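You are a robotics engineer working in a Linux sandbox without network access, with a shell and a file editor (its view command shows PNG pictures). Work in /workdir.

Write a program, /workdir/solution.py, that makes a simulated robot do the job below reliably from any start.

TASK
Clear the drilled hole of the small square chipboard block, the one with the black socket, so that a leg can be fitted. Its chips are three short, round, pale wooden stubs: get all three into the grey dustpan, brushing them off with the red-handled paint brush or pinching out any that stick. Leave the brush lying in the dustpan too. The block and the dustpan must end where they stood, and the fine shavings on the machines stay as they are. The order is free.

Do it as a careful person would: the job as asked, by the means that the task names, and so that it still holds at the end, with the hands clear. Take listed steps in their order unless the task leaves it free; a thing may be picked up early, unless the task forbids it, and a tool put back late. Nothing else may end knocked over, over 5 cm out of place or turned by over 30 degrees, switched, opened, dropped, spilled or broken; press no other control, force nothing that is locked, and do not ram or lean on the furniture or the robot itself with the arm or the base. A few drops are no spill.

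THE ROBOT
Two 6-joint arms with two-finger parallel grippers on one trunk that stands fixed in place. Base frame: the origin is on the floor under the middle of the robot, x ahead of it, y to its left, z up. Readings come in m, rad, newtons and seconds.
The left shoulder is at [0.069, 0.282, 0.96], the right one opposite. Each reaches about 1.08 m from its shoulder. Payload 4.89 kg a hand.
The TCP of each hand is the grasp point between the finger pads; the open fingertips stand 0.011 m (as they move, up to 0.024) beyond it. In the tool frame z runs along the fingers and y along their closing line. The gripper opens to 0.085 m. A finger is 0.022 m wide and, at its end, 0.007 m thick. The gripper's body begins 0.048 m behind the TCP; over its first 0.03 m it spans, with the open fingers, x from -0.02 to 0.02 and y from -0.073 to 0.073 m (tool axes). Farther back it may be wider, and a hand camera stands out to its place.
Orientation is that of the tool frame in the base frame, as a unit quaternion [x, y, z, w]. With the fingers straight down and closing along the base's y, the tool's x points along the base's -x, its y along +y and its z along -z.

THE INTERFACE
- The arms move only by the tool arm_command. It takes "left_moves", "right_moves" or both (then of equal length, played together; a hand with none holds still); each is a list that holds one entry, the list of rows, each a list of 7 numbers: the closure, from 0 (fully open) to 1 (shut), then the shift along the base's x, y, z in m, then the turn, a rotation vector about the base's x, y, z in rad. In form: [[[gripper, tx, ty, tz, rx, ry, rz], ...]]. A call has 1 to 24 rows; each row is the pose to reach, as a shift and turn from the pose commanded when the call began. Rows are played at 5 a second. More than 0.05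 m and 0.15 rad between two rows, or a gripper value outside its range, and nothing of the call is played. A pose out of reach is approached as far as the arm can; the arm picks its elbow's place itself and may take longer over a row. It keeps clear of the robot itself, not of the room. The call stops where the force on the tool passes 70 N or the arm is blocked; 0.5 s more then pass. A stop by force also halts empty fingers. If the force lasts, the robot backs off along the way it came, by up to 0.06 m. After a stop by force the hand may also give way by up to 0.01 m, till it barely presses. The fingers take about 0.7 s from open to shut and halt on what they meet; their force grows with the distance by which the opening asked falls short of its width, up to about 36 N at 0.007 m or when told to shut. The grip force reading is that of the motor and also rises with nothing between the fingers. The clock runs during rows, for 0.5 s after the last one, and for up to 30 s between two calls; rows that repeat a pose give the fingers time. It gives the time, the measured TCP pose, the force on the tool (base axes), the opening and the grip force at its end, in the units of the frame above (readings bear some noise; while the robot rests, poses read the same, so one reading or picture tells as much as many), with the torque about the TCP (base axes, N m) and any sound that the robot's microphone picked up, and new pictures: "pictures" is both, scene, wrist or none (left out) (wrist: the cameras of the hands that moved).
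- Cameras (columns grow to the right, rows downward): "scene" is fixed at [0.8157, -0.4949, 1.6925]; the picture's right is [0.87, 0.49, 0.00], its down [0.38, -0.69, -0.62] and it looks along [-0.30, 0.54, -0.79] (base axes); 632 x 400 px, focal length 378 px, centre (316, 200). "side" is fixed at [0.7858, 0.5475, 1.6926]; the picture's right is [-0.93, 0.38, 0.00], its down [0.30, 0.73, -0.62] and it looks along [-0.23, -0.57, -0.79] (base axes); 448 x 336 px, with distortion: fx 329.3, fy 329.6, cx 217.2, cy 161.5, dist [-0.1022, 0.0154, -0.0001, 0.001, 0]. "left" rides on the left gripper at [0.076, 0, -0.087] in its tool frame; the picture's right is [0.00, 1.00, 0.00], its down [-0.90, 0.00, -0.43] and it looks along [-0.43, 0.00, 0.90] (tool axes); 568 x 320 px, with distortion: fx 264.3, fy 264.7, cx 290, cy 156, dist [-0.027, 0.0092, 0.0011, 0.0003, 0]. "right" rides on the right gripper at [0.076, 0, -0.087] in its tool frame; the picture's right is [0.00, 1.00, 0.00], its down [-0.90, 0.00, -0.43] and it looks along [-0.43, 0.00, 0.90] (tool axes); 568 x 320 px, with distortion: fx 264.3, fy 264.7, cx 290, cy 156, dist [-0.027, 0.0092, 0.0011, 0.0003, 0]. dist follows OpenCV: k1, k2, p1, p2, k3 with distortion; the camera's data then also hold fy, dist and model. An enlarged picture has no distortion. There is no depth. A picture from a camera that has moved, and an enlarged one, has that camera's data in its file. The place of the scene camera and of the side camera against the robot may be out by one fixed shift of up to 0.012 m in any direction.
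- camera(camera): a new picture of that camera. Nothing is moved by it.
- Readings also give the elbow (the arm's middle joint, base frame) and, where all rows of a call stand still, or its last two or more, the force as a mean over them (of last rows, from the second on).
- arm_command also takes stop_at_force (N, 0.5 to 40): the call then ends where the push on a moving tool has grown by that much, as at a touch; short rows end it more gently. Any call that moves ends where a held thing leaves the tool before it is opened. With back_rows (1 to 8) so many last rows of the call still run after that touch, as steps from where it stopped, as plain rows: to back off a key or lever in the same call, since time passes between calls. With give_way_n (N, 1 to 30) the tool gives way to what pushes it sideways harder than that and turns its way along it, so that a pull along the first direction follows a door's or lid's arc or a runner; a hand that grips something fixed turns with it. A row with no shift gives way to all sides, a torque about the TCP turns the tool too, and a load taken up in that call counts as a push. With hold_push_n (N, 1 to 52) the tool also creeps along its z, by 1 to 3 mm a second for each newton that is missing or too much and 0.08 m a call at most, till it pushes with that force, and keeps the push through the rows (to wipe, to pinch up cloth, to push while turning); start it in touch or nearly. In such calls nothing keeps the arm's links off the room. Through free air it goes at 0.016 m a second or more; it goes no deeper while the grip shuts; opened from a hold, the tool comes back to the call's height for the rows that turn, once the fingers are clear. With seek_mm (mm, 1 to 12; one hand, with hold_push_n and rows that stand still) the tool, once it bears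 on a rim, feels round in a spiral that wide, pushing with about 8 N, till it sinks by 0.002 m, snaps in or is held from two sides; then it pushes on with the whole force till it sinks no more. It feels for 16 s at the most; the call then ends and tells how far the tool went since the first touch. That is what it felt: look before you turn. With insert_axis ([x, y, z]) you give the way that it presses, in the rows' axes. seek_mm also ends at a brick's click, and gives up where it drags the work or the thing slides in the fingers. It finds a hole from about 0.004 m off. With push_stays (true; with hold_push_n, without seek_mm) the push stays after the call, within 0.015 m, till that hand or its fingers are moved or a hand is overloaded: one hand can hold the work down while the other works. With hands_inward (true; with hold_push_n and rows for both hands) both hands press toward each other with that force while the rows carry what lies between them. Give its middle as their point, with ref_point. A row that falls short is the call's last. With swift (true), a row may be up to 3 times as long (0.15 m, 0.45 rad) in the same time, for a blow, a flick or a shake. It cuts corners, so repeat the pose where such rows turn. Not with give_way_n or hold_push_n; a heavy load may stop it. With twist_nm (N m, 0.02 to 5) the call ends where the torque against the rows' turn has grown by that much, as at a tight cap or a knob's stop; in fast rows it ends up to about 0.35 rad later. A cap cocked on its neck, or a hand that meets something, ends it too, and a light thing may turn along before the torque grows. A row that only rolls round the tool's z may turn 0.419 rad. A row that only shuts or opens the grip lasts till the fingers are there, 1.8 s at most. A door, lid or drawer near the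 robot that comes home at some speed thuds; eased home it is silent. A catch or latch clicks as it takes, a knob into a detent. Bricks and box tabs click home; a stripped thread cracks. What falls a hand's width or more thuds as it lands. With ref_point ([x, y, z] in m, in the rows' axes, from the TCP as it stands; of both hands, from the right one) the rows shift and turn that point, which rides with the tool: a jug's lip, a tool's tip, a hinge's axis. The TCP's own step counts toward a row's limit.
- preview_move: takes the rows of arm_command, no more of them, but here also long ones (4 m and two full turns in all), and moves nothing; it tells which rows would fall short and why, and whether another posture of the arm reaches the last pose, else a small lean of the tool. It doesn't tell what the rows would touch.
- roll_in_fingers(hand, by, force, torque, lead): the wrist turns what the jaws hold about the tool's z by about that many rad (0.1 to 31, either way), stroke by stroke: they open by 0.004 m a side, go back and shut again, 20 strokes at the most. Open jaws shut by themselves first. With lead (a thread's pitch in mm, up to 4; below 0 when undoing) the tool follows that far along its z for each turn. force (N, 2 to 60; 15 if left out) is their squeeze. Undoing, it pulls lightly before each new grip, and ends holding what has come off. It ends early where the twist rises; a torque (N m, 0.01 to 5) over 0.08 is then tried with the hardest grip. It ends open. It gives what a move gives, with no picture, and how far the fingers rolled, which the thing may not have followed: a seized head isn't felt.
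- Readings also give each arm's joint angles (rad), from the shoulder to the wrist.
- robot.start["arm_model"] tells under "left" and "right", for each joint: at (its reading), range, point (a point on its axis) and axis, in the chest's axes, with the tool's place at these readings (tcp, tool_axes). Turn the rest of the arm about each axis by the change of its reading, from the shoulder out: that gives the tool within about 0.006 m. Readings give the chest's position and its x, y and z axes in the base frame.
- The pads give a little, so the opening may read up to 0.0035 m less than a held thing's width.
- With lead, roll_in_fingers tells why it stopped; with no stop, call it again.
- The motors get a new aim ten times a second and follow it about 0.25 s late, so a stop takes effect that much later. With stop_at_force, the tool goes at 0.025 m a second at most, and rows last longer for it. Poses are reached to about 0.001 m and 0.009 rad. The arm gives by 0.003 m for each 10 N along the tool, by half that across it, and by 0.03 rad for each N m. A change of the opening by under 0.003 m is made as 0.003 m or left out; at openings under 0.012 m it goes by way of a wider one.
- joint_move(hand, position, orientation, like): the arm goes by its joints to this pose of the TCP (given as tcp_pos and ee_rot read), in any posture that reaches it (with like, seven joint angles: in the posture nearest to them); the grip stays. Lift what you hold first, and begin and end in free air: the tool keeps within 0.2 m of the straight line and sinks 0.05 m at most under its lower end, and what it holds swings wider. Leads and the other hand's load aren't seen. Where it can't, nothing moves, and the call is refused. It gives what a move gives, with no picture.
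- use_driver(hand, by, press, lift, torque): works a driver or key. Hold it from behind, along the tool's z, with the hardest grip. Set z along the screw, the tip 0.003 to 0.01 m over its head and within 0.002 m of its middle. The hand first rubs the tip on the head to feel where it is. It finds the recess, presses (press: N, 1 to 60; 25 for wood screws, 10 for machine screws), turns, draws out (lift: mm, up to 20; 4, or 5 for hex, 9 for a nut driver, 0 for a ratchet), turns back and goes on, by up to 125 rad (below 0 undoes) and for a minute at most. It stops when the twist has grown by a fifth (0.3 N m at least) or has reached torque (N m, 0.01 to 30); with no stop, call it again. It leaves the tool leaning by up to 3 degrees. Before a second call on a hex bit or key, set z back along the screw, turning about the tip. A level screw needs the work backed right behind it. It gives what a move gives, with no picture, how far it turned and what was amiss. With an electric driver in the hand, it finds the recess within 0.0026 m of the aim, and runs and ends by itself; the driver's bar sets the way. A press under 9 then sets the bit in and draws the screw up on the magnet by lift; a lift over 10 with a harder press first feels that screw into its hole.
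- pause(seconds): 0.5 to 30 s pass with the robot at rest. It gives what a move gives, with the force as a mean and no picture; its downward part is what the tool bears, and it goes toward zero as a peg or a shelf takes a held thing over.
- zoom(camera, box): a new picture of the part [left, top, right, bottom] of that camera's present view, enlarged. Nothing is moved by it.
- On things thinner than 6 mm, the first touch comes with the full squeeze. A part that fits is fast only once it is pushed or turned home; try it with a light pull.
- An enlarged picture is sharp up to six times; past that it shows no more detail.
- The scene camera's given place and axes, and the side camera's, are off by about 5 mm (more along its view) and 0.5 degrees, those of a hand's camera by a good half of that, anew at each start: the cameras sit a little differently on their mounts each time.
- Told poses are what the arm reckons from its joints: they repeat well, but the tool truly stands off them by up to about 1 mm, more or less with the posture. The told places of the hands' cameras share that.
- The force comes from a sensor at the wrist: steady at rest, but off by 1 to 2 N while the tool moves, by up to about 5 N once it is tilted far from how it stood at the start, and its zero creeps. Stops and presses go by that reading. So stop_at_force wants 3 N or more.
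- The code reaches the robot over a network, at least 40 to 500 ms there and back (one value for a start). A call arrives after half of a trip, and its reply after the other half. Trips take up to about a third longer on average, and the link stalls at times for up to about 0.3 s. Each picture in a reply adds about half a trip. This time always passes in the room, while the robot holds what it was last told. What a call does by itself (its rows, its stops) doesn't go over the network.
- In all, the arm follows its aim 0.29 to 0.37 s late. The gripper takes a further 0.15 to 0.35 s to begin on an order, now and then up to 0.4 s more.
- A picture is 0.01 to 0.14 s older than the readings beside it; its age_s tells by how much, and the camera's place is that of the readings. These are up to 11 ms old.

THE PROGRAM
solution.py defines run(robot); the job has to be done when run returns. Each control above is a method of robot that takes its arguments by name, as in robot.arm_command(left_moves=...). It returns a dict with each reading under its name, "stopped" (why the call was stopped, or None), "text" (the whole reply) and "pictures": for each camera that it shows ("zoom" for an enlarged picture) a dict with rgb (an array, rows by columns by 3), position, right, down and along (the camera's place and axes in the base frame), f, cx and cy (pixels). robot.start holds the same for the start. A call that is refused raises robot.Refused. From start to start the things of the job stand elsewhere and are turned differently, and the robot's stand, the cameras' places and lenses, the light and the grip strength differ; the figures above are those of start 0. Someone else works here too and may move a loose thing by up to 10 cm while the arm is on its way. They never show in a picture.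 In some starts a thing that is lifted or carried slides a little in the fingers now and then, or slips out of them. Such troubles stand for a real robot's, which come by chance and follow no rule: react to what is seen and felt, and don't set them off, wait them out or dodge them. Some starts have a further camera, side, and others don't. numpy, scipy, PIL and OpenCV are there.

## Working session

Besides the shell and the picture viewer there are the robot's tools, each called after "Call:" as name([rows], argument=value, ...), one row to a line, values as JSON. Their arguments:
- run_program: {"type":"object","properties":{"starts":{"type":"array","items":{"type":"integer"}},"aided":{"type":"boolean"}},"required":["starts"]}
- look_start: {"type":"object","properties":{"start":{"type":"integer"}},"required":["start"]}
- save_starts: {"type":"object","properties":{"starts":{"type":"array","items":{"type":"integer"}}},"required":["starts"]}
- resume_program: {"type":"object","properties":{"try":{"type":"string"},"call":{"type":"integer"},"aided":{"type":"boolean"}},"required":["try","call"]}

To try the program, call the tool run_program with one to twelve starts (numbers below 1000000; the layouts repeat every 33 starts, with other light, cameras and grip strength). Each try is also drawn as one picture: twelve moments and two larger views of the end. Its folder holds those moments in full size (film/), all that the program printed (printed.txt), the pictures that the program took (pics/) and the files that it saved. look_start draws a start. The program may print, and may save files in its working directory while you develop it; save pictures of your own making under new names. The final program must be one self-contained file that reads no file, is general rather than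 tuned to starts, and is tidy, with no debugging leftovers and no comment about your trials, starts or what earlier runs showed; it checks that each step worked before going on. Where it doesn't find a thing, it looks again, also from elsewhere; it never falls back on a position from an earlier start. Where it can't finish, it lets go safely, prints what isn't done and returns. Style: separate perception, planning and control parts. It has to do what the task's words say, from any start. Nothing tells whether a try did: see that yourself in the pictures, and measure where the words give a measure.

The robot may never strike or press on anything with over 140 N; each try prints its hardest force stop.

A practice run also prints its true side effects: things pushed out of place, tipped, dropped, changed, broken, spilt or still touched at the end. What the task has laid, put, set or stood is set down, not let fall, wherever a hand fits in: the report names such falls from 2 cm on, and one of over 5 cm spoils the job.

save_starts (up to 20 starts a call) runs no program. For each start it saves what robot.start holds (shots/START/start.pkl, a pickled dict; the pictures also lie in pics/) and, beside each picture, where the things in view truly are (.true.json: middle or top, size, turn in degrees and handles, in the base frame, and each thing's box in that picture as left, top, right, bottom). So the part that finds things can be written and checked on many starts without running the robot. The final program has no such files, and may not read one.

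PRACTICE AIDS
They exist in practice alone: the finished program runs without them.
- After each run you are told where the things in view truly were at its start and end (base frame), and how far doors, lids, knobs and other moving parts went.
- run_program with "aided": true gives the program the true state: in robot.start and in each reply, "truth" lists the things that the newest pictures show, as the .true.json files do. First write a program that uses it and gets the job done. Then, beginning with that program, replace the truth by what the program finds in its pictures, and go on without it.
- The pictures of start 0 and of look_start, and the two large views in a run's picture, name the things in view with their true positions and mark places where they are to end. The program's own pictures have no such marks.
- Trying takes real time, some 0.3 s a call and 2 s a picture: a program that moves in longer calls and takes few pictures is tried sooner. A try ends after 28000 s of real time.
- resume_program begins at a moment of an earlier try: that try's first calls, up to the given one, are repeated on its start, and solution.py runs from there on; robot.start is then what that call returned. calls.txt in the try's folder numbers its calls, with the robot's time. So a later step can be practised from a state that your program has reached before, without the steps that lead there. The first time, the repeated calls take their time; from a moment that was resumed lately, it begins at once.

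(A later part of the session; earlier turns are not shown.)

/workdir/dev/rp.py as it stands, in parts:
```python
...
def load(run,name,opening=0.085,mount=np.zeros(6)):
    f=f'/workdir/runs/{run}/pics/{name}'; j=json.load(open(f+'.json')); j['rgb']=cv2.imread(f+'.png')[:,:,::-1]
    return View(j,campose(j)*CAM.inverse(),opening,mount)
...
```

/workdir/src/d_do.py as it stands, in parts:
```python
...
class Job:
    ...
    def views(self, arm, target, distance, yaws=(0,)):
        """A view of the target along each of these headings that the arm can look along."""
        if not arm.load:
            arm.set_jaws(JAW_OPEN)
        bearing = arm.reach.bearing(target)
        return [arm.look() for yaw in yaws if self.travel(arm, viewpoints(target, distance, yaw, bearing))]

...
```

```bash
cd /workdir; cat src/d_do.py; cat dev/dbg.py dev/build.sh dev/rp.py
```

```text
# --------------------------------------------------------------------------------------------
# Control
# --------------------------------------------------------------------------------------------

Load = namedtuple('Load', 'grasp body origin')


class Arm:
    """One arm: its commands, its latest readings and what it holds."""

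    def __init__(self, robot, side):
        self.robot, self.side = robot, side
        self.reach = Reach(robot.start, side)
        self.mount, self.closure, self.load = np.zeros(6), 0., None
        self.read(robot.start)
        self.parking = tool_pose((self.reach.shoulder[0] + 0.35, 1.5 * self.reach.shoulder[1], self.pose.pos[2]), 0)

    def read(self, reply):
        self.pose = Pose(np.array(reply[self.side + '_tcp_pos']), Rotation.from_quat(reply[self.side + '_ee_rot']))
        self.opening = reply[self.side + '_width']

    def body(self):
        """The hand and its load as balls in the tool frame."""
        load = [carried(self.load.grasp.tool.inverse(), self.load.body)] if self.load else []
        return np.vstack([hand_body(self.opening), *load])

    def look(self):
        view = View(self.robot.camera(camera=self.side)['pictures'][self.side], self.pose, self.opening, self.mount)
        if self.load:
            thing = self.pose * self.load.grasp.tool.inverse()
            view.hide(np.vstack([thing.at(self.load.body[:, :3] + rim) for rim in lattice(*[(-0.01, 0.01)] * 3)]))
        return view

    def play(self, poses, **options):
        """Run through the poses, a row each; tells whether the hand was stopped on the way."""
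        for first in range(0, len(poses), 24):
            rows = [[self.closure, *(pose.pos - self.pose.pos), *(pose.rot * self.pose.rot.inv()).as_rotvec()]
                    for pose in poses[first:first + 24]]
            try:
                reply = self.robot.arm_command(**{self.side + '_moves': [np.array(rows).tolist()]}, **options)
            except self.robot.Refused as refusal:
                raise Trouble(f'a move was refused: {refusal}') from refusal
            self.read(reply)
            if self.load and self.opening < 0.4 * self.load.grasp.width:
                self.load = None
                raise Trouble(f'the {self.side} hand lost what it held')
            if reply['stopped']:
                return True
        return False

    def follow(self, poses, **options):
        if self.play(poses, **options) or (poses and not self.pose.near(poses[-1], 0.006, 0.04)):
            raise Trouble(f'the {self.side} hand did not get where it was sent')

    def move(self, *corners):
        self.follow(self.reach.line([self.pose, *corners]))

    def rise(self, height=HOVER):
        self.move(self.pose.shifted(height * UP))

    def feel(self, goal, force=4):
        """Creep toward the goal; tells whether a touch ended that."""
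        return self.play(self.reach.line([self.pose, goal], 0.004), stop_at_force=force)

    def set_jaws(self, opening):
        self.load = None
        if self.closure != (closure := float(np.clip(1 - opening / JAW_OPEN, 0, 1))):
            self.closure = closure
            self.play([self.pose])


class Job:
    """The steps of the job; each looks at what it has brought about before the next begins."""

    def __init__(self, robot):
        self.left, self.right = Arm(robot, 'left'), Arm(robot, 'right')
        self.bench = Bench()
        self.pan_home = self.block_home = self.doubted = None
        self.brush_hint = None
        self.strokes_left = 9

    # ---- moving about ----

    def arms_for(self, point):
        return sorted((self.left, self.right), key=lambda arm: np.linalg.norm(point - arm.reach.shoulder))

    def park(self, arm):
        if not arm.pose.near(arm.parking, 0.02, 0.2):
            route = arm.reach.route(arm.pose, arm.parking, arm.body(), self.bench)
            if route is None:
                raise Trouble(f'the {arm.side} hand has no clear way back')
            arm.follow(route)

    def travel(self, arm, goals):
        """Take the hand to the first of the goals that it has a clear way to; tells whether there was one."""
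        for goal in goals:
            route = arm.reach.route(arm.pose, goal, arm.body(), self.bench)
            if route is not None:
                self.park(self.right if arm is self.left else self.left)
                arm.follow(route)
                return True
        return False

    def hover(self, arm, tool, height=HOVER):
        if not self.travel(arm, [tool.shifted(height * UP)]):
            raise Trouble(f'the {arm.side} hand has no clear way there')

    # ---- looking ----

    def views(self, arm, target, distance, yaws=(0,)):
        """A view of the target along each of these headings that the arm can look along."""
        if not arm.load:
            arm.set_jaws(JAW_OPEN)
        bearing = arm.reach.bearing(target)
        return [arm.look() for yaw in yaws if self.travel(arm, viewpoints(target, distance, yaw, bearing))]

    def search(self, hint, distance, yaws):
        """Views of a place and then of places along the bench, the nearest first, as (place, views)."""
        along = self.bench.edge.at(lattice([0.15], np.arange(-0.9, 0.3, 0.2), [0]))
        hint = np.r_[hint[:2], self.bench.level]
        for target in [hint, *sorted(along, key=lambda place: np.linalg.norm(place - hint))]:
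            if views := self.views(self.arms_for(target - 0.1 * heading(-np.pi / 2))[0], target, distance, yaws):
                yield target, views

    def locate_block_roughly(self):
        """Find the block from high up, where the hand is safe while the bench's level is not known."""
        arm, start = self.left, self.left.pose
        for shift in ((0, 0, 0), (0.12, 0, 0), (0.08, -0.2, 0), (0.08, 0.15, 0), (-0.1, 0, 0)):
            arm.move(start.shifted(np.array(shift)))
            first = arm.look()
            if block := find_block_at_any_level(first):
                arm.move(tool_pose((block.pos[0] - 0.1, block.pos[1], start.pos[2]), -0.8))
                score, block = BLOCK.refine([first, arm.look()], block, 4)
                if score > BLOCK.least_score:
                    return block
        raise Trouble('the block was not found')

    def map_round_block(self, views):
        bench = self.bench
        centre = np.r_[bench.block.pos[:2], bench.level]
        bench.block = BLOCK.refine(views, replace(bench.block, pos=centre)).pose
        bench.edge = BENCH_EDGE.match(views, centre - (0.15, 0, 0), 0.12, NEARLY_SQUARE).pose
        bench.machines = find_machine(BORER, BORER_BOXES, views, centre)
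        bench.stubs = find_stubs(views, bench, centre, 0.2)

    def survey_left(self):
        """Find the block and what is round it, feel the bench's level and calibrate the left camera."""
        arm, bench = self.left, self.bench
        self.right.move(self.right.parking)
        bench.block = self.locate_block_roughly()
        bench.level = bench.block.pos[2]
        views = self.views(arm, bench.block.pos, 0.25, (-1.4, 0, 1.4))
        if len(views) < 2:
            raise Trouble('the block is out of reach')
        bench.block = BLOCK.refine(views, bench.block, 4).pose
        bench.level = bench.block.pos[2]
        bench.level += calibrate(views, bench, bench.block.pos, known_level=False)[1]
        self.map_round_block(views)
        arm.set_jaws(0)
        if not (self.travel(arm, (spot.shifted(0.025 * UP) for spot in bare_spots(bench, views)))
                and arm.feel(arm.pose.shifted(-0.045 * UP))):
            raise Trouble('the bench was not felt')
        bench.level = arm.pose.pos[2] - fingertip_reach(0)
        arm.rise()
        arm.mount = calibrate(views, bench, bench.block.pos)[0]
        self.map_round_block(views)
        self.block_home = bench.block

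    def survey_right(self):
        """Find the machines, the pan and the brush before the right arm, and calibrate its camera."""
        arm, bench = self.right, self.bench
        centre = bench.edge.at((0.16, bench.edge.local(arm.reach.shoulder)[1], 0))
        views = self.views(arm, centre, 0.44, (1.2, -0.6, 0))
        if not views:
            raise Trouble('the bench is out of the right arm\'s reach')
        arm.mount = calibrate(views, bench, centre)[0]
        bench.machines += find_machine(PRESS, PRESS_BOXES, views, centre)
        bench.machines += find_machine(SANDER, SANDER_BOXES, views, centre)
        bench.pan, self.brush_hint = PAN.find(views[-1:], centre, 0.5, ANY_YAW), centre
        bench.brush = find_brush(views[-1:], bench, centre, 0.35)
        if bench.pan is None:
            self.locate_pan()
        if bench.brush is None:
            self.locate_brush()

    def locate_pan(self):
        """Find the pan, and the brush as well if it lies there."""
        bench = self.bench
        for target, views in self.search((bench.pan or bench.block).pos, 0.38, [0]):
            if pan := PAN.find(views, target, 0.3, ANY_YAW):
                bench.pan = pan
                bench.brush = find_brush(views, bench, pan.pos, 0.15) or bench.brush
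                return
        raise Trouble('the dustpan was not found')

    def locate_brush(self):
        bench = self.bench
        for target, views in self.search(bench.brush.pos if bench.brush else self.brush_hint, 0.34, (1.0, 0)):
            if brush := find_brush(views, bench, target, 0.25):
                bench.brush = brush
                return
        raise Trouble('the brush was not found')

    def locate_stubs(self):
        """Look over the pan and the block, and then farther round them until all the stubs are seen."""
        bench, arm, views = self.bench, self.left, []
        floor, block = bench.pan.at((-0.06, 0, 0)), bench.block.pos
        middle, along = (floor + block) / 2, bench.edge.rot.apply([0, 1, 0])
        if arm.load:
            rounds = [[(block + 0.09 * along, 0.32, 0), (floor + 0.15 * along, 0.32, 0)]]
        else:
            rounds = [[(floor, 0.26, 0), (block - 0.04 * along, 0.24, 0)], [(floor, 0.26, -1.2), (block, 0.24, -1.2)],
                      [(bench.edge.at((x, y, 0)), 0.3, 0) for x in (0.08, 0.26) for y in (-0.3, 0)]]
        for looks in rounds:
            for target, distance, yaw in looks:
                views += self.views(arm, target, distance, [yaw])
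            if views:
                bench.block = BLOCK.find(views, bench.block.pos, 0.12, HALF_TURN) or bench.block
                bench.stubs = find_stubs(views, bench, middle, 0.35)
            if len(bench.stubs) == STUB_COUNT:
                return

    # ---- handling ----

    def take(self, arm, shape, thing, grasp, body, height=HOVER):
        """Make sure from close by that the thing is still there, come down round it and grip it."""
        tool = grasp.on(thing)
        arm.set_jaws(grasp.opening)
        self.hover(arm, tool, height)
        if not (self.doubted and thing.near(self.doubted, 0.006, 0.1)) and not shape.shown(arm.look(), thing):
            self.doubted = thing
            raise Trouble('the thing is not where it was seen')
        if arm.feel(tool) and not arm.pose.near(tool, 0.003, 0.1):
            raise Trouble('something is in the way of the fingers')
        arm.set_jaws(0)
        if not 0.6 * grasp.width < arm.opening < grasp.width + 0.01:
            arm.set_jaws(grasp.opening)
            raise Trouble('the jaws did not shut on the thing as meant')
        arm.load = Load(grasp, body, thing)

    def release(self, arm, height=HOVER):
        arm.set_jaws(min(arm.opening + 0.014, JAW_OPEN))
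        arm.rise(height)

    def put(self, arm, place):
        """Set what the hand holds down at a place, by feel."""
        tool = place * arm.load.grasp.tool
        self.hover(arm, tool)
        arm.feel(tool.shifted(-0.005 * UP))
        self.release(arm)

    def free_hands(self):
        """After a trouble, set down whatever is still held and lift the hands clear."""
        for arm in (self.left, self.right):
            with suppress(Trouble):
                if arm.load and arm.load.grasp is not PAN_GRASP:
                    self.put(arm, arm.load.origin)
            with suppress(Trouble):
                if arm.load:
                    arm.feel(arm.pose.shifted((self.bench.level - arm.pose.pos[2]) * UP))
                    self.release(arm)
                elif self.bench.level and arm.pose.pos[2] < self.bench.level + 0.1:
                    arm.rise()

    def take_brush(self, arm, grasp):
        self.take(arm, BRUSH, self.bench.brush, grasp, BRUSH_BODY)
        self.brush_hint, self.bench.brush = self.bench.brush.pos, None
        arm.rise()

    def move_brush(self, places):
        """Lay the brush at one of the places, with whichever hand can, or else anywhere in the pan."""
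        bench = self.bench
        grasps = carrying_grasps(bench)
        for wanted, arm in itertools.product((places, brush_places(bench)), self.arms_for(bench.brush.pos)):
            if transfer := plan_transfer(arm.reach, arm.pose, bench, bench.brush, BRUSH_BODY, grasps, wanted):
                self.take_brush(arm, transfer.grasp)
                self.put(arm, transfer.place)
                bench.brush = transfer.place
                return
        raise Trouble('no hand can take the brush')

    def slide_pan(self, goal):
        """Slide the pan over the bench by its handle, with what lies in it."""
        arm, bench = self.left, self.bench
        poses = pan_slide(arm.reach, bench, goal)
        if poses is None:
            raise Trouble('there is no room to slide the dustpan')
        self.take(arm, PAN, bench.pan, PAN_GRASP, PAN_OUTLINE, PAN_WALL)
        self.pan_home = self.pan_home or bench.pan
        try:
            arm.follow(poses)
        finally:
            bench.move_pan(arm.pose * PAN_GRASP.tool.inverse())
        self.release(arm, PAN_WALL)

    def next_stroke(self):
        """A stroke that the left arm can make for a stray stub, the highest stub first; or None."""
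        bench, hold = self.bench, SWEEPING_GRASPS[0].tool
        strays = sorted(bench.stray_stubs(), key=lambda stub: -stub.pos[2]) if self.strokes_left else []
        strokes = sorted((stroke for stub in strays for stroke in strokes_for(stub, bench)),
                         key=lambda stroke: -stroke.speed)
        return next((stroke for stroke in strokes if gauge_spots(bench, stroke.facing) and self.left.reach.follows(
            self.left.reach.line([blade_pose(tip, stroke.facing) * hold for tip in (stroke.start, stroke.end)]),
            bench)), None)

    def make_stroke(self, stroke):
        """Feel for the block with the brush's tip to learn how it sits in the fingers, then sweep."""
        arm, over = self.left, self.bench.level + SOCKET_TOP + 0.025

        def tool(tip, z=None):
            return blade_pose(np.r_[tip[:2], tip[2] if z is None else z], stroke.facing) * arm.load.grasp.tool

        spot = min(gauge_spots(self.bench, stroke.facing), key=lambda spot: np.linalg.norm(spot - stroke.start))
        self.hover(arm, tool(spot, over), 0)
        touched = arm.feel(tool(spot - 0.015 * UP), 3)
        slip = (arm.pose.pos[2] - tool(spot).pos[2]) * UP
        if not touched or slip[2] > 0.015:
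            raise Trouble('the brush has shifted in the fingers')
        arm.move(tool(spot, over), tool(stroke.start, over))
        if not arm.feel(tool(stroke.start + slip), 3):
            arm.play(arm.reach.line([arm.pose, tool(stroke.end + slip)], stroke.speed / 5), swift=stroke.speed > 0.25)
        arm.rise(0.045)

    def sweep(self):
        """Take the brush, make strokes for as long as one can help, and lay it in the pan."""
        arm, bench = self.left, self.bench
        grasp = next((grasp for grasp in SWEEPING_GRASPS
                      if fits(arm.reach, bench, bench.brush, grasp.on(bench.brush), grasp.opening)), None)
        if grasp is None:
            return self.move_brush(handover_places(bench))
        self.take_brush(arm, grasp)
        while stroke := self.next_stroke():
            self.make_stroke(stroke)
            self.strokes_left -= 1
            self.locate_stubs()
        place = next(fitting_places(arm.reach, bench, None, grasp, brush_places(bench)), arm.load.origin)
        self.put(arm, place)
        bench.brush = place

    def pinch(self):
        """Pinch up a stray stub and lay it on a free part of the pan's floor."""
        bench = self.bench
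        for stub in sorted(bench.stray_stubs(), key=lambda stub: -stub.pos[2]):
            for arm in self.arms_for(stub.pos + (0, 0.1, 0)):
                views = self.views(arm, stub.pos, 0.19, (-0.9, 0.3))
                seen = find_stubs(views, bench, stub.pos, 0.06) if views else []
                close = min(seen, key=lambda other: np.linalg.norm(other.pos - stub.pos), default=stub)
                bench.stubs = [close if other is stub else other for other in bench.stubs]
                stub = close
                grasps, places = stub_grasps(stub, bench, arm.reach.bearing(stub.pos)), stub_places(bench, stub)
                if transfer := plan_transfer(arm.reach, arm.pose, bench, stub, STUB_BODY, grasps, places):
                    self.take(arm, STUB, stub, transfer.grasp, STUB_BODY)
                    bench.stubs.remove(stub)
                    arm.rise()
                    return self.put(arm, transfer.place)
        raise Trouble('no stray stub can be pinched')

    # ---- the course of the job ----

    def until(self, done, step, looks, tries):
        """Do a step and look at the outcome, over again until it is done; tells whether it is."""
        for _ in range(tries):
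            if done():
                return True
            try:
                step()
            except Trouble as trouble:
                print(f'Looking again: {trouble}.')
                self.free_hands()
            for look in looks:
                look()
        return done()

    def bring_pan(self, goal):
        return self.until(lambda: self.bench.pan.near(goal, 0.008, 0.05), lambda: self.slide_pan(goal),
                          [self.locate_pan], 4)

    def brush_stubs_off(self):
        bench = self.bench
        if self.until(lambda: any(bench.brush.near(place, 0.025, 0.2) for place in handover_places(bench)),
                      lambda: self.move_brush(handover_places(bench)), [self.locate_brush], 8):
            self.locate_pan()
            if (dock := docked_pan(bench)) and self.bring_pan(dock):
                self.until(lambda: not self.next_stroke(), self.sweep, [self.locate_brush, self.locate_stubs], 8)

    def gather(self):
        """Get the brush, and every stub that the brush has left, into the pan."""
        bench = self.bench
        self.until(bench.brush_in_pan, lambda: self.move_brush(brush_places(bench)),
                   [self.locate_brush, self.locate_stubs], 6)
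        self.until(lambda: not bench.stray_stubs(), self.pinch, [self.locate_stubs], 10)

    def return_pan(self):
        if self.pan_home:
            self.bring_pan(self.pan_home)
            self.locate_stubs()

    def left_undone(self):
        bench = self.bench
        if bench.pan is None:
            return ['nothing was cleared']
        gathered = len(bench.stubs) - len(bench.stray_stubs())
        checks = [(gathered == STUB_COUNT, f'only {gathered} of {STUB_COUNT} stubs are seen in the dustpan'),
                  (bench.brush_in_pan(), 'the brush does not lie in the dustpan'),
                  (bench.pan.near(self.pan_home or bench.pan, 0.02, 0.2), 'the dustpan is not back in its place'),
                  (np.linalg.norm(bench.block.pos - self.block_home.pos) < 0.02, 'the block has been moved')]
        return [text for holds, text in checks if not holds]


def run(robot):
    job = Job(robot)
    try:
        job.survey_left()
        job.survey_right()
    except Trouble as trouble:
        print(f'Cannot begin: {trouble}.')
    else:
        for stage in (job.brush_stubs_off, job.gather, job.return_pan, job.gather):
            try:
                stage()
            except Trouble as trouble:
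                print(f'A stage was cut short: {trouble}.')
                job.free_hands()
    for arm in (job.left, job.right):
        with suppress(Trouble):
            job.park(arm)
    undone = job.left_undone()
    print('Not done: ' + '; '.join(undone) + '.' if undone else 'The stubs and the brush lie in the dustpan.')


# ---------------- development logging ----------------
import time as _time
_T = {}
def _fmt(p):
    return 'None' if p is None else '(%.0f %.0f %.0f y%.0f p%.0f)' % (*(p.pos * 1e3), np.degrees(p.yaw), np.degrees(p.pitch))
def _tr(n):
    return ' '.join('(%.0f %.0f %.0f y%.0f t%s)' % (*(np.array(t['centre']) * 1e3), t['yaw'], t.get('tilt')) for t in _T.get(n, []))
class _R:
    def __init__(s, r):
        s.r = r; s.start = r.start; s.Refused = r.Refused; s.n = 0; s.t = 0
    def note(s, rep):
        s.n += 1; new = {}
        for t in rep.get('truth') or []:
            if 'centre' in t: new.setdefault(t['name'].split()[-1], []).append(t)
        _T.update(new); s.t = rep.get('time', s.t); return rep
    def camera(s, **k): return s.note(s.r.camera(**k))
    def arm_command(s, **k):
        rep = s.note(s.r.arm_command(**k))
        if rep['stopped'] and 'changed by as much' not in rep['stopped']: print('   STOP', s.n, rep['stopped'][:110])
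        return rep
def _log(name, after):
    f = getattr(Job, name)
    def g(self, *a, **k):
        t0 = _time.process_time()
        try: r = f(self, *a, **k)
        except Trouble as e:
            print('#%d %s FAILED' % (self.left.robot.n, name)); raise
        print('#%d t%.0f c%.0f %s %s' % (self.left.robot.n, self.left.robot.t, _time.process_time() - t0, name, after(self, *a)))
        return r
    setattr(Job, name, g)
_log('survey_left', lambda j: 'level %.4f block %s T%s stubs %s edge %s mach %d' % (j.bench.level, _fmt(j.bench.block), _tr('block'), ' '.join(map(_fmt, j.bench.stubs)), _fmt(j.bench.edge), len(j.bench.machines)))
_log('survey_right', lambda j: 'brush %s T%s pan %s mach %s' % (_fmt(j.bench.brush), _tr('brush'), _fmt(j.bench.pan), ' '.join({_fmt(m.frame): 0 for m in j.bench.machines})))
_log('locate_pan', lambda j: '%s T%s' % (_fmt(j.bench.pan), _tr('dustpan')))
_log('locate_brush', lambda j: '%s T%s' % (_fmt(j.bench.brush), _tr('brush')))
_log('locate_stubs', lambda j: '%s\n        T%s' % (' '.join(map(_fmt, j.bench.stubs)), _tr('dowel')))
_log('take', lambda j, arm, sh, th, g, *b: '%s at %s open %.3f w %.4f got %.4f' % (arm.side, np.round(g.tool.pos * 1e3), g.opening, g.width, arm.opening))
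_log('put', lambda j, arm, p: _fmt(p))
_log('make_stroke', lambda j, s: 'face %.0f %s -> %s v%.2f' % (np.degrees(s.facing), np.round((s.start - j.bench.block.pos) * 1e3), np.round((s.end - j.bench.block.pos) * 1e3), s.speed))
_shown = Shape.shown
def _sh(self, view, pose):
    vis = sum(np.abs(l[:, 3]) @ view.read(c, self.placed(l[:, :3], pose, view))[1] for (c, _), l in self.layers.items())
    print('   shown %.2f of %.2f' % (self.score([view], pose) / max(vis, 1e-6), vis)); return _shown(self, view, pose)
Shape.shown = _sh
_run = run
def run(robot): _run(_R(robot))
#!/bin/bash
cd /workdir
{ cat src/a_base.py; echo; cat src/b_see.py; echo; cat src/c_plan.py; echo; cat src/d_do.py; for f in "$@"; do cat dev/$f.py; done; } > solution.py
python3 -c "import solution" && rm -rf __pycache__
import pickle,json,glob,sys,time,os
exec(''.join(open('/workdir/src/'+f).read() for f in('a_base.py','b_see.py','c_plan.py')))
def campose(j): return Pose(np.array(j['position']),Rotation.from_matrix(np.array([j['right'],j['down'],j['along']]).T))
CAM=Pose(HAND_CAMERA,Rotation.from_matrix(np.array([[0,1,0],[-0.902,0,-0.431],[-0.431,0,0.902]]).T))
def load(run,name,opening=0.085,mount=np.zeros(6)):
    f=f'/workdir/runs/{run}/pics/{name}'; j=json.load(open(f+'.json')); j['rgb']=cv2.imread(f+'.png')[:,:,::-1]
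    return View(j,campose(j)*CAM.inverse(),opening,mount)
def fmt(p): return 'None' if p is None else '(%.0f %.0f %.0f y%.1f p%.0f)'%(*(p.pos*1e3),np.degrees(p.yaw),np.degrees(p.pitch))
```

```bash
cd /workdir; ls runs | tail -8; ls runs/021_start24; ls runs/021_start24/pics | head -80 | tr '\n' ' '; head -60 runs/021_start24/printed.txt | cut -c1-260
```

```text
019_start25
019_start27
019_start31
019_start37
019_start6
019_start9
020_start24
021_start24
calls.txt
film
film.png
pics
printed.txt
solution.py
000_left.json 000_left.png 000_right.json 000_right.png 000_scene.json 000_scene.png 000_side.json 000_side.png 002_left.json 002_left.png 005_left.json 005_left.png 007_left.json 007_left.png 010_left.json 010_left.png 012_left.json 012_left.png 022_right.json 022_right.png 025_right.json 025_right.png 027_right.json 027_right.png 033_left.json 033_left.png 035_left.json 035_left.png 039_right.json 039_right.png 042_right.json 042_right.png 044_right.json 044_right.png 047_right.json 047_right.png 049_right.json 049_right.png 052_right.json 052_right.png 054_right.json 054_right.png 057_right.json 057_right.png 061_left.json 061_left.png 063_left.json 063_left.png 069_right.json 069_right.png 082_left.json 082_left.png 084_left.json 084_left.png 087_left.json 087_left.png 090_left.json 090_left.png 103_left.json 103_left.png 107_left.json 107_left.png 116_left.json 116_left.png 120_left.json 120_left.png 134_left.json 134_left.png 136_left.json 136_left.png 146_left.json 146_left.png 148_left.json 148_left.png 157_left.json 157_left.png 159_left.json 159_left.png 168_left.json 168_left.png #14 t29 c10 survey_left level 0.8998 block (719 318 900 y-2 p-0) T(720 316 909 y-90 t0) stubs (718 316 939 y90 p-0) (680 316 923 y89 p-0) (718 277 923 y89 p-0) edge (576 325 900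 y-0 p-0) mach 5
#27 t55 c1 locate_pan (670 54 900 y90 p-0) T(670 44 932 y-90 t0)
#49 t91 c3 locate_brush (680 -210 900 y-17 p-0) T(680 -219 908 y-17 t0)
#49 t91 c6 survey_right brush (680 -210 900 y-17 p-0) T(680 -219 908 y-17 t0) pan (670 54 900 y90 p-0) mach (620 390 900 y0 p-0) (779 -208 900 y8 p-0) (725 -397 900 y0 p-0)
   shown 0.00 of 0.00
#55 t105 c0 take right at [-35.   0.  26.] open 0.046 w 0.0217 got 0.0249
#60 t116 c0 put (675 -16 905 y135 p-0)
#65 t127 c1 locate_brush (675 -14 905 y132 p-0) T(673 -12 913 y132 t2)
#67 t129 c0 locate_pan (669 54 900 y90 p-0) T(669 47 932 y-90 t0)
   shown 0.78 of 0.33
#72 t140 c0 take left at [72.  0. 45.] open 0.055 w 0.0216 got 0.0216
#80 t165 c0 locate_pan (683 74 900 y-92 p-0) T(684 79 932 y88 t0)
   shown 0.66 of 0.34
#85 t175 c0 take left at [72.  0. 45.] open 0.055 w 0.0216 got 0.0220
#91 t184 c0 locate_pan (683 82 900 y-92 p-0) T(684 87 932 y88 t0)
   shown 0.71 of 0.84
#96 t195 c0 take left at [-48.  -0.  26.] open 0.048 w 0.0217 got 0.0240
#104 t213 c0 make_stroke face 88 [ 2. 73. 37.] -> [  -7. -177.   37.] v0.72
#108 t218 c3 locate_stubs (680 321 923 y89 p-0) (725 271 905 y90 p-0) (709 179 910 y86 p-0)
        T(711 173 909 y-93 t46) (720 278 923 y-91 t0) (681 319 923 y-91 t0)
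#114 t234 c0 make_stroke face 88 [-48.  53.  21.] -> [ -56. -180.   21.] v0.72
#118 t240 c3 locate_stubs (724 270 905 y90 p-0) (673 201 910 y88 p-0) (709 179 910 y86 p-0)
        T(711 173 909 y-93 t46) (720 278 923 y-91 t0) (674 198 911 y-91 t5)
#124 t258 c0 make_stroke face 88 [-43. -67.   8.] -> [ -47. -180.    8.] v0.10
#128 t263 c3 locate_stubs (724 270 905 y91 p-0) (669 123 910 y88 p-0) (709 179 910 y86 p-0)
        T(711 173 909 y-93 t46) (720 278 923 y-91 t0) (670 117 909 y-92 t0)
#134 t279 c0 make_stroke face -182 [ 29. -53.  21.] -> [-29. -51.  21.] v0.05
#138 t283 c3 locate_stubs (682 282 923 y90 p-0) (669 125 910 y89 p-0) (709 179 910 y86 p-0)
        T(711 173 909 y-93 t46) (682 279 923 y-92 t0) (670 117 909 y-92 t0)
#144 t299 c0 make_stroke face 88 [-50.  34.  21.] -> [ -58. -180.   21.] v0.72
#148 t305 c3 locate_stubs (669 123 910 y89 p-0) (676 182 910 y95 p-0) (709 179 910 y86 p-0)
        T(711 173 909 y-93 t46) (677 177 909 y-84 t0) (670 117 909 y-92 t0)
#152 t316 c0 put (686 162 905 y-137 p-0)
#157 t323 c1 locate_brush (692 167 905 y-136 p-0) T(686 161 921 y-137 t4)
#173 t346 c8 locate_stubs (676 185 902 y101 p-49)
        T(711 173 909 y-93 t45) (677 177 909 y-84 t1) (670 117 909 y-92 t2)
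Looking again: no stray stub can be pinched.
#201 t397 c6 locate_stubs (675 186 907 y42 p70)
        T(711 173 909 y-93 t45) (677 177 909 y-84 t1) (670 117 909 y-92 t2)
Looking again: no stray stub can be pinched.
#228 t448 c8 locate_stubs (675 186 907 y44 p70)
        T(711 173 909 y-93 t45) (677 177 909 y-84 t1) (670 117 909 y-92 t2)
Looking again: no stray stub can be pinched.
#255 t500 c8 locate_stubs (676 189 904 y6 p77)
        T(711 173 909 y-93 t45) (677 177 909 y-84 t1) (670 117 909 y-92 t2)
Looking again: no stray stub can be pinched.
#282 t553 c8 locate_stubs (676 186 904 y103 p-64)
        T(711 173 909 y-93 t45) (677 177 909 y-84 t1) (670 117 909 y-92 t2)
Looking again: no stray stub can be pinched.
#309 t605 c8 locate_stubs (676 188 902 y20 p75)
        T(711 173 909 y-93 t45) (677 177 909 y-84 t1) (670 117 909 y-92 t2)
Looking again: no stray stub can be pinched.
#336 t657 c8 locate_stubs (675 187 908 y46 p70)
        T(711 173 909 y-93 t45) (677 177 909 y-84 t1) (670 117 909 y-92 t2)
Looking again: no stray stub can be pinched.
#363 t708 c8 locate_stubs (675 186 907 y42 p70)
        T(711 173 909 y-93 t45) (677 177 909 y-84 t1) (670 117 909 y-92 t2)
Looking again: no stray stub can be pinched.
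#390 t763 c8 locate_stubs (675 187 905 y32 p70)
        T(711 173 909 y-93 t45) (677 177 909 y-84 t1) (670 117 909 y-92 t2)
```

View /workdir/start0/pics/000_scene.png

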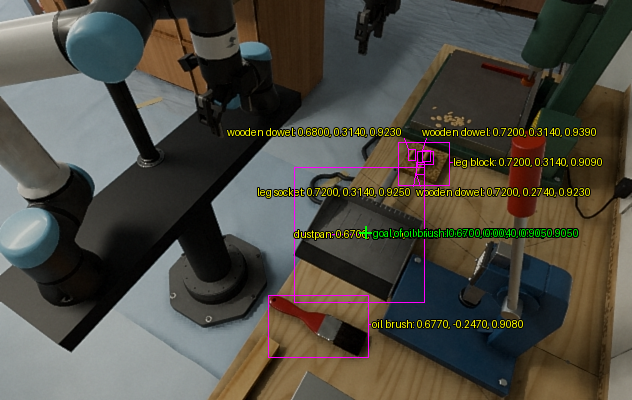

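View /workdir/runs/021_start24/film.png

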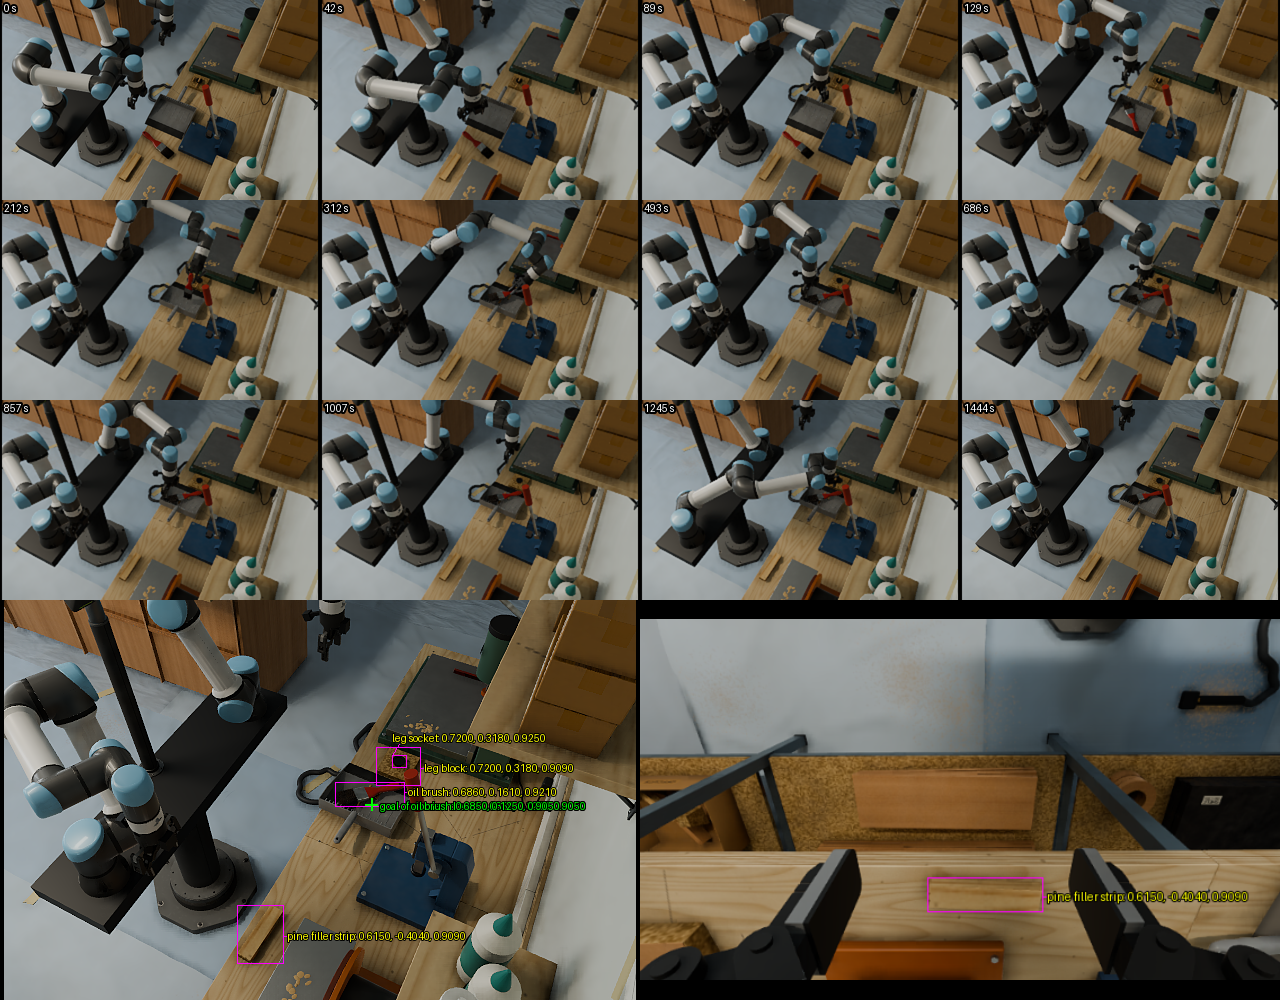

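```bash
cd /workdir; cat dev/mont.py; python3 dev/mont.py /tmp/m.png 3 568 runs/021_start24/pics/{007,010,012}_left.png runs/021_start24/pics/{022,025,027}_right.png runs/021_start24/pics/{146,148,157}_left.png; sed -n 1,30p runs/021_start24/calls.txt | cut -c1-150
```

```text
import sys,cv2,numpy as np
out=sys.argv[1]; cols=int(sys.argv[2]); W=int(sys.argv[3]); fs=sys.argv[4:]
ims=[]
for f in fs:
    im=cv2.imread(f); h=int(round(im.shape[0]*W/im.shape[1])); im=cv2.resize(im,(W,h),interpolation=cv2.INTER_AREA if W<im.shape[1] else cv2.INTER_CUBIC)
    cv2.putText(im,'/'.join(x for x in f.split('/')[1:] if x not in('pics','film'))[:-4],(3,14),0,0.45,(0,255,255),1); ims.append(im)
rows=[]
for i in range(0,len(ims),cols):
    r=ims[i:i+cols]; H=max(x.shape[0] for x in r)
    r=[np.pad(x,((0,H-x.shape[0]),(0,0),(0,0))) for x in r]
    r+= [np.zeros((H,W,3),np.uint8)]*(cols-len(r))
    rows.append(np.hstack(r))
cv2.imwrite(out,np.vstack(rows))
1 2.3 s arm_command
2 2.4 s camera
3 7.9 s arm_command
4 8.0 s camera
5 10.1 s arm_command
6 10.2 s camera
7 13.3 s arm_command
8 13.4 s camera
9 16.6 s arm_command
10 16.6 s camera
11 22.1 s arm_command
12 25.3 s arm_command
13 28.5 s arm_command
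14 29.4 s arm_command
15 34.9 s arm_command
16 37.7 s arm_command
17 37.8 s camera
18 41.6 s arm_command
19 41.7 s camera
20 43.7 s arm_command
21 43.8 s camera
22 47.1 s arm_command
23 49.6 s arm_command
24 52.6 s arm_command
25 52.7 s camera
26 55.1 s arm_command
27 55.2 s camera
28 58.2 s arm_command
29 60.7 s arm_command
30 60.8 s camera
```

View /tmp/m.png

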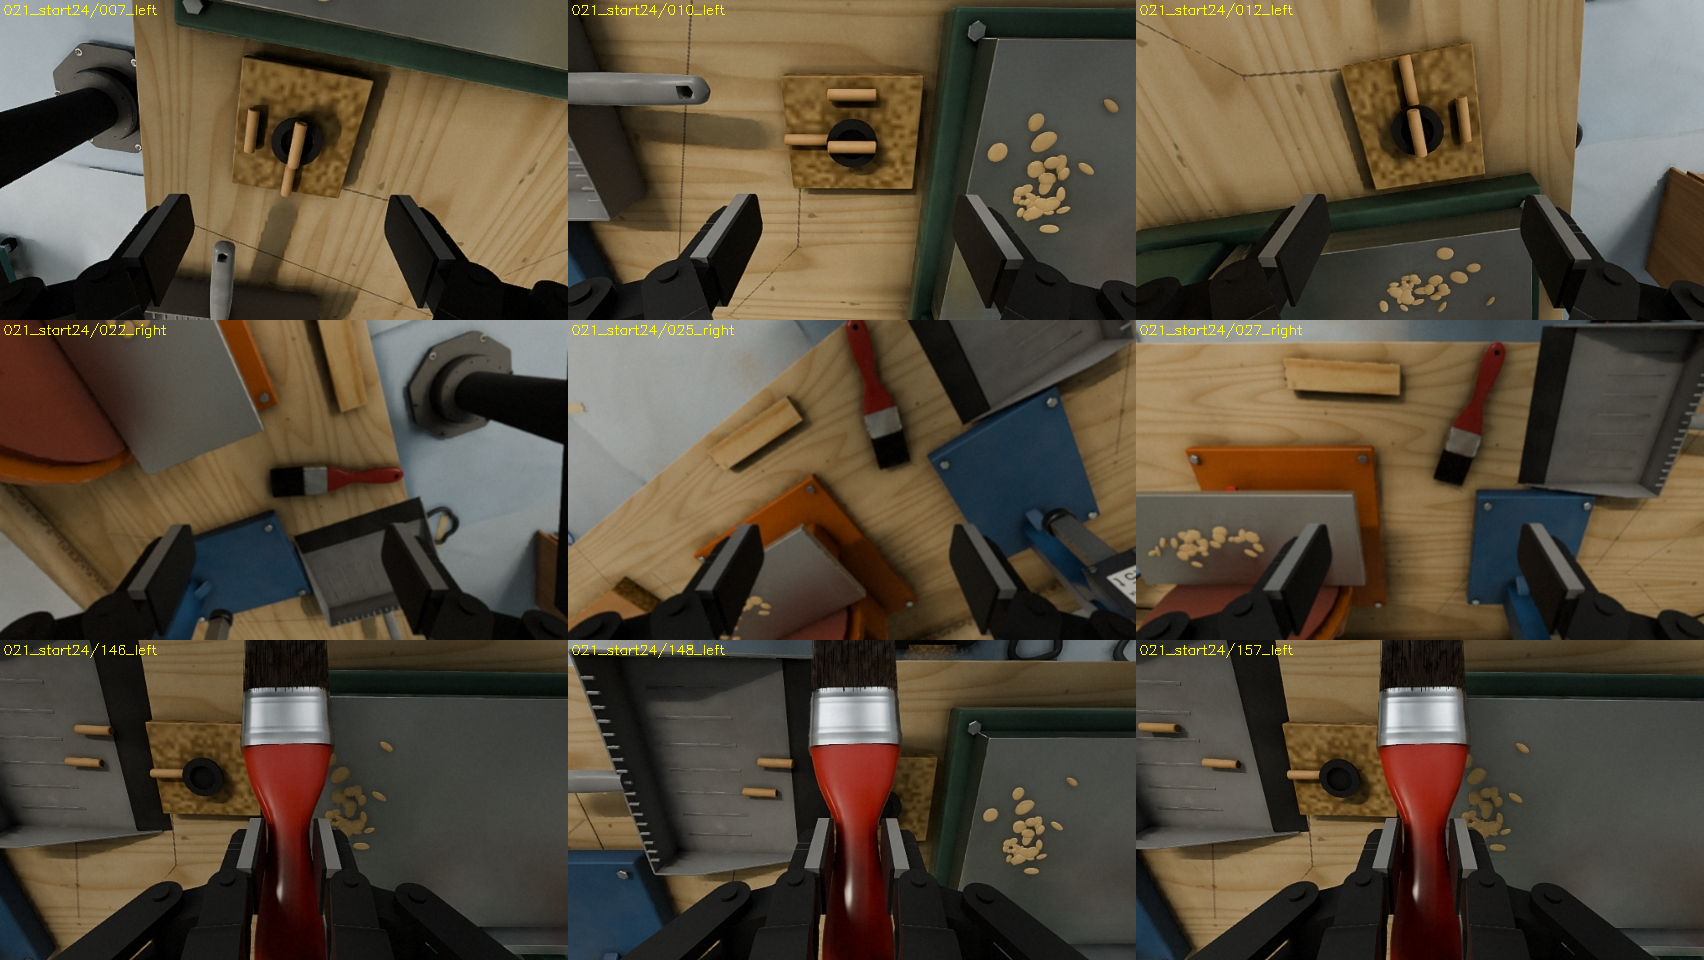

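```bash
cd /workdir; cat dev/t5.py; ls runs/019_start24 runs/019_start25 2>/dev/null; ls runs | tr '\n' ' '; ls runs/019_start25/pics | tr '\n' ' '; cat runs/019_start25/printed.txt | cut -c1-200 | head -20; nproc
```

```text
import sys; sys.path.insert(0,'dev')
from t1 import *
for f in sorted(glob.glob('runs/019*/views.pkl')):
    t0=time.time()
    d=pickle.load(open(f,'rb')); T=d['truth']; V={v['tag']:mk(v) for v in d['views']}; B=np.array(T['block'][0]['centre']); B[2]=0.9; ram=np.array(T['ram'][0]['centre'])
    b0=find_block_at_any_level(V['L0']); t1=time.time()-t0
    L=[V[k] for k in('L1','L2','L3')]; fit_mount(L,spots(L,B),True)
    bench=Bench(0.9,BENCH_EDGE.find(L,B+[-0.15,0,0],0.1,NEARLY_SQUARE),BLOCK.find(L,B,0.03,HALF_TURN))
    bo=BORER.match(L,B,0.3,NEARLY_SQUARE); t0=time.time()
    st=find_stubs(L,bench,B,0.25)
    print(f[9:16],((b0.pos-B)*1e3).round(),round(t1,1),'borer %.2f'%bo.score,((bo.pose.pos-[B[0],ram[1],0.9])*1e3).round()[:2],*['%s %.0f/%.0f %.2f|'%(((s.pos-B)*1e3).round(1),np.degrees(s.yaw),np.degrees(s.pitch),STUB.score(L,s)) for s in st],round(time.time()-t0,1))
ims=[]
for v in (V['L1'],V['R1']): im=v.rgb[:,:,::-1].copy(); im[...,2][v.free==0]+=80; ims.append(im)
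cv2.imwrite('pics/a.png',np.hstack(ims))
runs/019_start25:
calls.txt
film
film.png
pics
printed.txt
solution.py
views.pkl
003_start0 004_start0 005_start0 006_start0 006_start24 007_start24 008_start24 009_start24 010_start24 011_start24 012_start24 013_start24 014_start24 015_start24 016_start24 017_start24 018_start24 019_start15 019_start2 019_start25 019_start27 019_start31 019_start37 019_start6 019_start9 020_start24 021_start24 000_left.json 000_left.png 000_right.json 000_right.png 000_scene.json 000_scene.png 000_side.json 000_side.png 002_left.json 002_left.png 004_right.json 004_right.png 007_right.json 007_right.png 009_right.json 009_right.png 013_left.json 013_left.png 016_left.json 016_left.png 019_left.json 019_left.png 021_left.json 021_left.png 2
```

```bash
cd /workdir; cat dev/t1.py; python3 - <<'E'
import pickle
d=pickle.load(open('runs/019_start25/views.pkl','rb'))
print([ (v['tag'],list(v.keys())) for v in d['views']][:2],[v['tag'] for v in d['views']], d['truth'].keys())
E
```

```text
import pickle,glob,time,sys
exec(open('src/a_base.py').read()+open('src/b_see.py').read())
ALL=np.radians(np.arange(0,360,6)); FEW=np.radians(np.arange(-9,10,3))
def mk(v,m=np.zeros(6)): return View(v,Pose(v['tcp'],Rotation.from_quat(v['q'])),v['width'],m)
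def spots(L,B):
    d=lambda p:abs(p-B)[:2].max()
    return matching_spots(L,B,0.05,B[2]+BLOCK_TOP,lambda p:d(p)<0.05)+matching_spots(L,B,0.18,B[2],lambda p:d(p)>0.085)
def err(n,r,c,yaw,mod=360): 
    p,s=r; return '%s %.2f (%4.1f %4.1f) %4.1f'%(n,s,*((p.pos[:2]-c[:2])*1e3),(np.degrees(p.yaw)-yaw+mod/2)%mod-mod/2)
if __name__=='__main__':
  for f in sorted(glob.glob('runs/019*/views.pkl')):
    t0=time.time()
    d=pickle.load(open(f,'rb')); T=d['truth']; V={v['tag']:mk(v) for v in d['views']}
    B=np.array(T['block'][0]['centre']); P=np.array(T['dustpan'][0]['centre']); Br=np.array(T['brush'][0]['centre']); ram=np.array(T['ram'][0]['centre'])
    v=V['L0']; rs=[BLOCK.find([v],[v.pos[0]+0.2,v.pos[1],z],0.35,np.radians([0,15,30,45,60,75])) for z in np.arange(0.75,1.06,0.03)]
    r=max(rs,key=lambda r:r[1]); print(f[9:16],err('blk0',r,B,0,90),r[0].pos[2].round(3),np.round([x[1] for x in rs],2))
    L=[V[k] for k in('L1','L2','L3')]
    r=BLOCK.refine([V['L0'],V['L1']],r[0],4); z=r[0].pos[2]
    sp=spots(L,r[0].pos); n=sum(s[2]>z+0.01 for s in sp)
    m,dz=fit_mount(L,sp,False); print('   z',z.round(4),n,len(sp),(z+dz).round(4),np.round(m*1e3,1),end=' ')
    sp=[(a,b,zz-z+0.9,*x) for a,b,zz,*x in sp]; m,_=fit_mount(L,sp,True); print(np.round(m*1e3,1)); V['L4'].set_mount(m)
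    blk=BLOCK.find(L,[*r[0].pos[:2],0.9],0.03,np.radians(np.arange(0,180,6)))
    print('  ',err('blk',blk,B,0,180),err('pan',PAN.find([V['L4']],[*B[:2],0.9],0.5,ALL),P,T['dustpan'][0]['yaw']+180),err('edge',BENCH_EDGE.find(L,[B[0]-0.15,B[1],0.9],0.1,[0]),B+[-0.15,0,0],0))
    R=[V[k] for k in('R1','R2','R3')]; c=[B[0],-0.25,0.9]
    for k in range(2):
        print('  ',err('brush',BRUSH.find(R[:1],c,0.4,ALL),Br,T['brush'][0]['yaw']),err('pan',PAN.find(R[:1],c,0.5,ALL),P,T['dustpan'][0]['yaw']+180),err('press',PRESS.find(R[:1],c,0.4,FEW),ram+[-0.13,0,0],0),err('sander',SANDER.find(R[:1],c,0.4,FEW),ram+[-0.205,-0.42,0],0))
        if k==0: sp=matching_spots(R,c,0.25,0.9,lambda p:True); m,_=fit_mount(R,sp,True); print('   R',len(sp),np.round(m*1e3,1))
    print('   t',round(time.time()-t0,1))
[('L0', ['position', 'right', 'down', 'along', 'f', 'cx', 'cy', 'fy', 'dist', 'model', 'age_s', 'rgb', 'tag', 'side', 'tcp', 'q', 'width']), ('R0', ['position', 'right', 'down', 'along', 'f', 'cx', 'cy', 'fy', 'dist', 'model', 'age_s', 'rgb', 'tag', 'side', 'tcp', 'q', 'width'])] ['L0', 'R0', 'R1', 'R2', 'R3', 'L1', 'L2', 'L3', 'L4'] dict_keys(['dowel', 'brush', 'strip', 'dustpan', 'socket', 'block', 'disc', 'lever', 'switch', 'ram', 'bit', 'cord', 'head'])
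```

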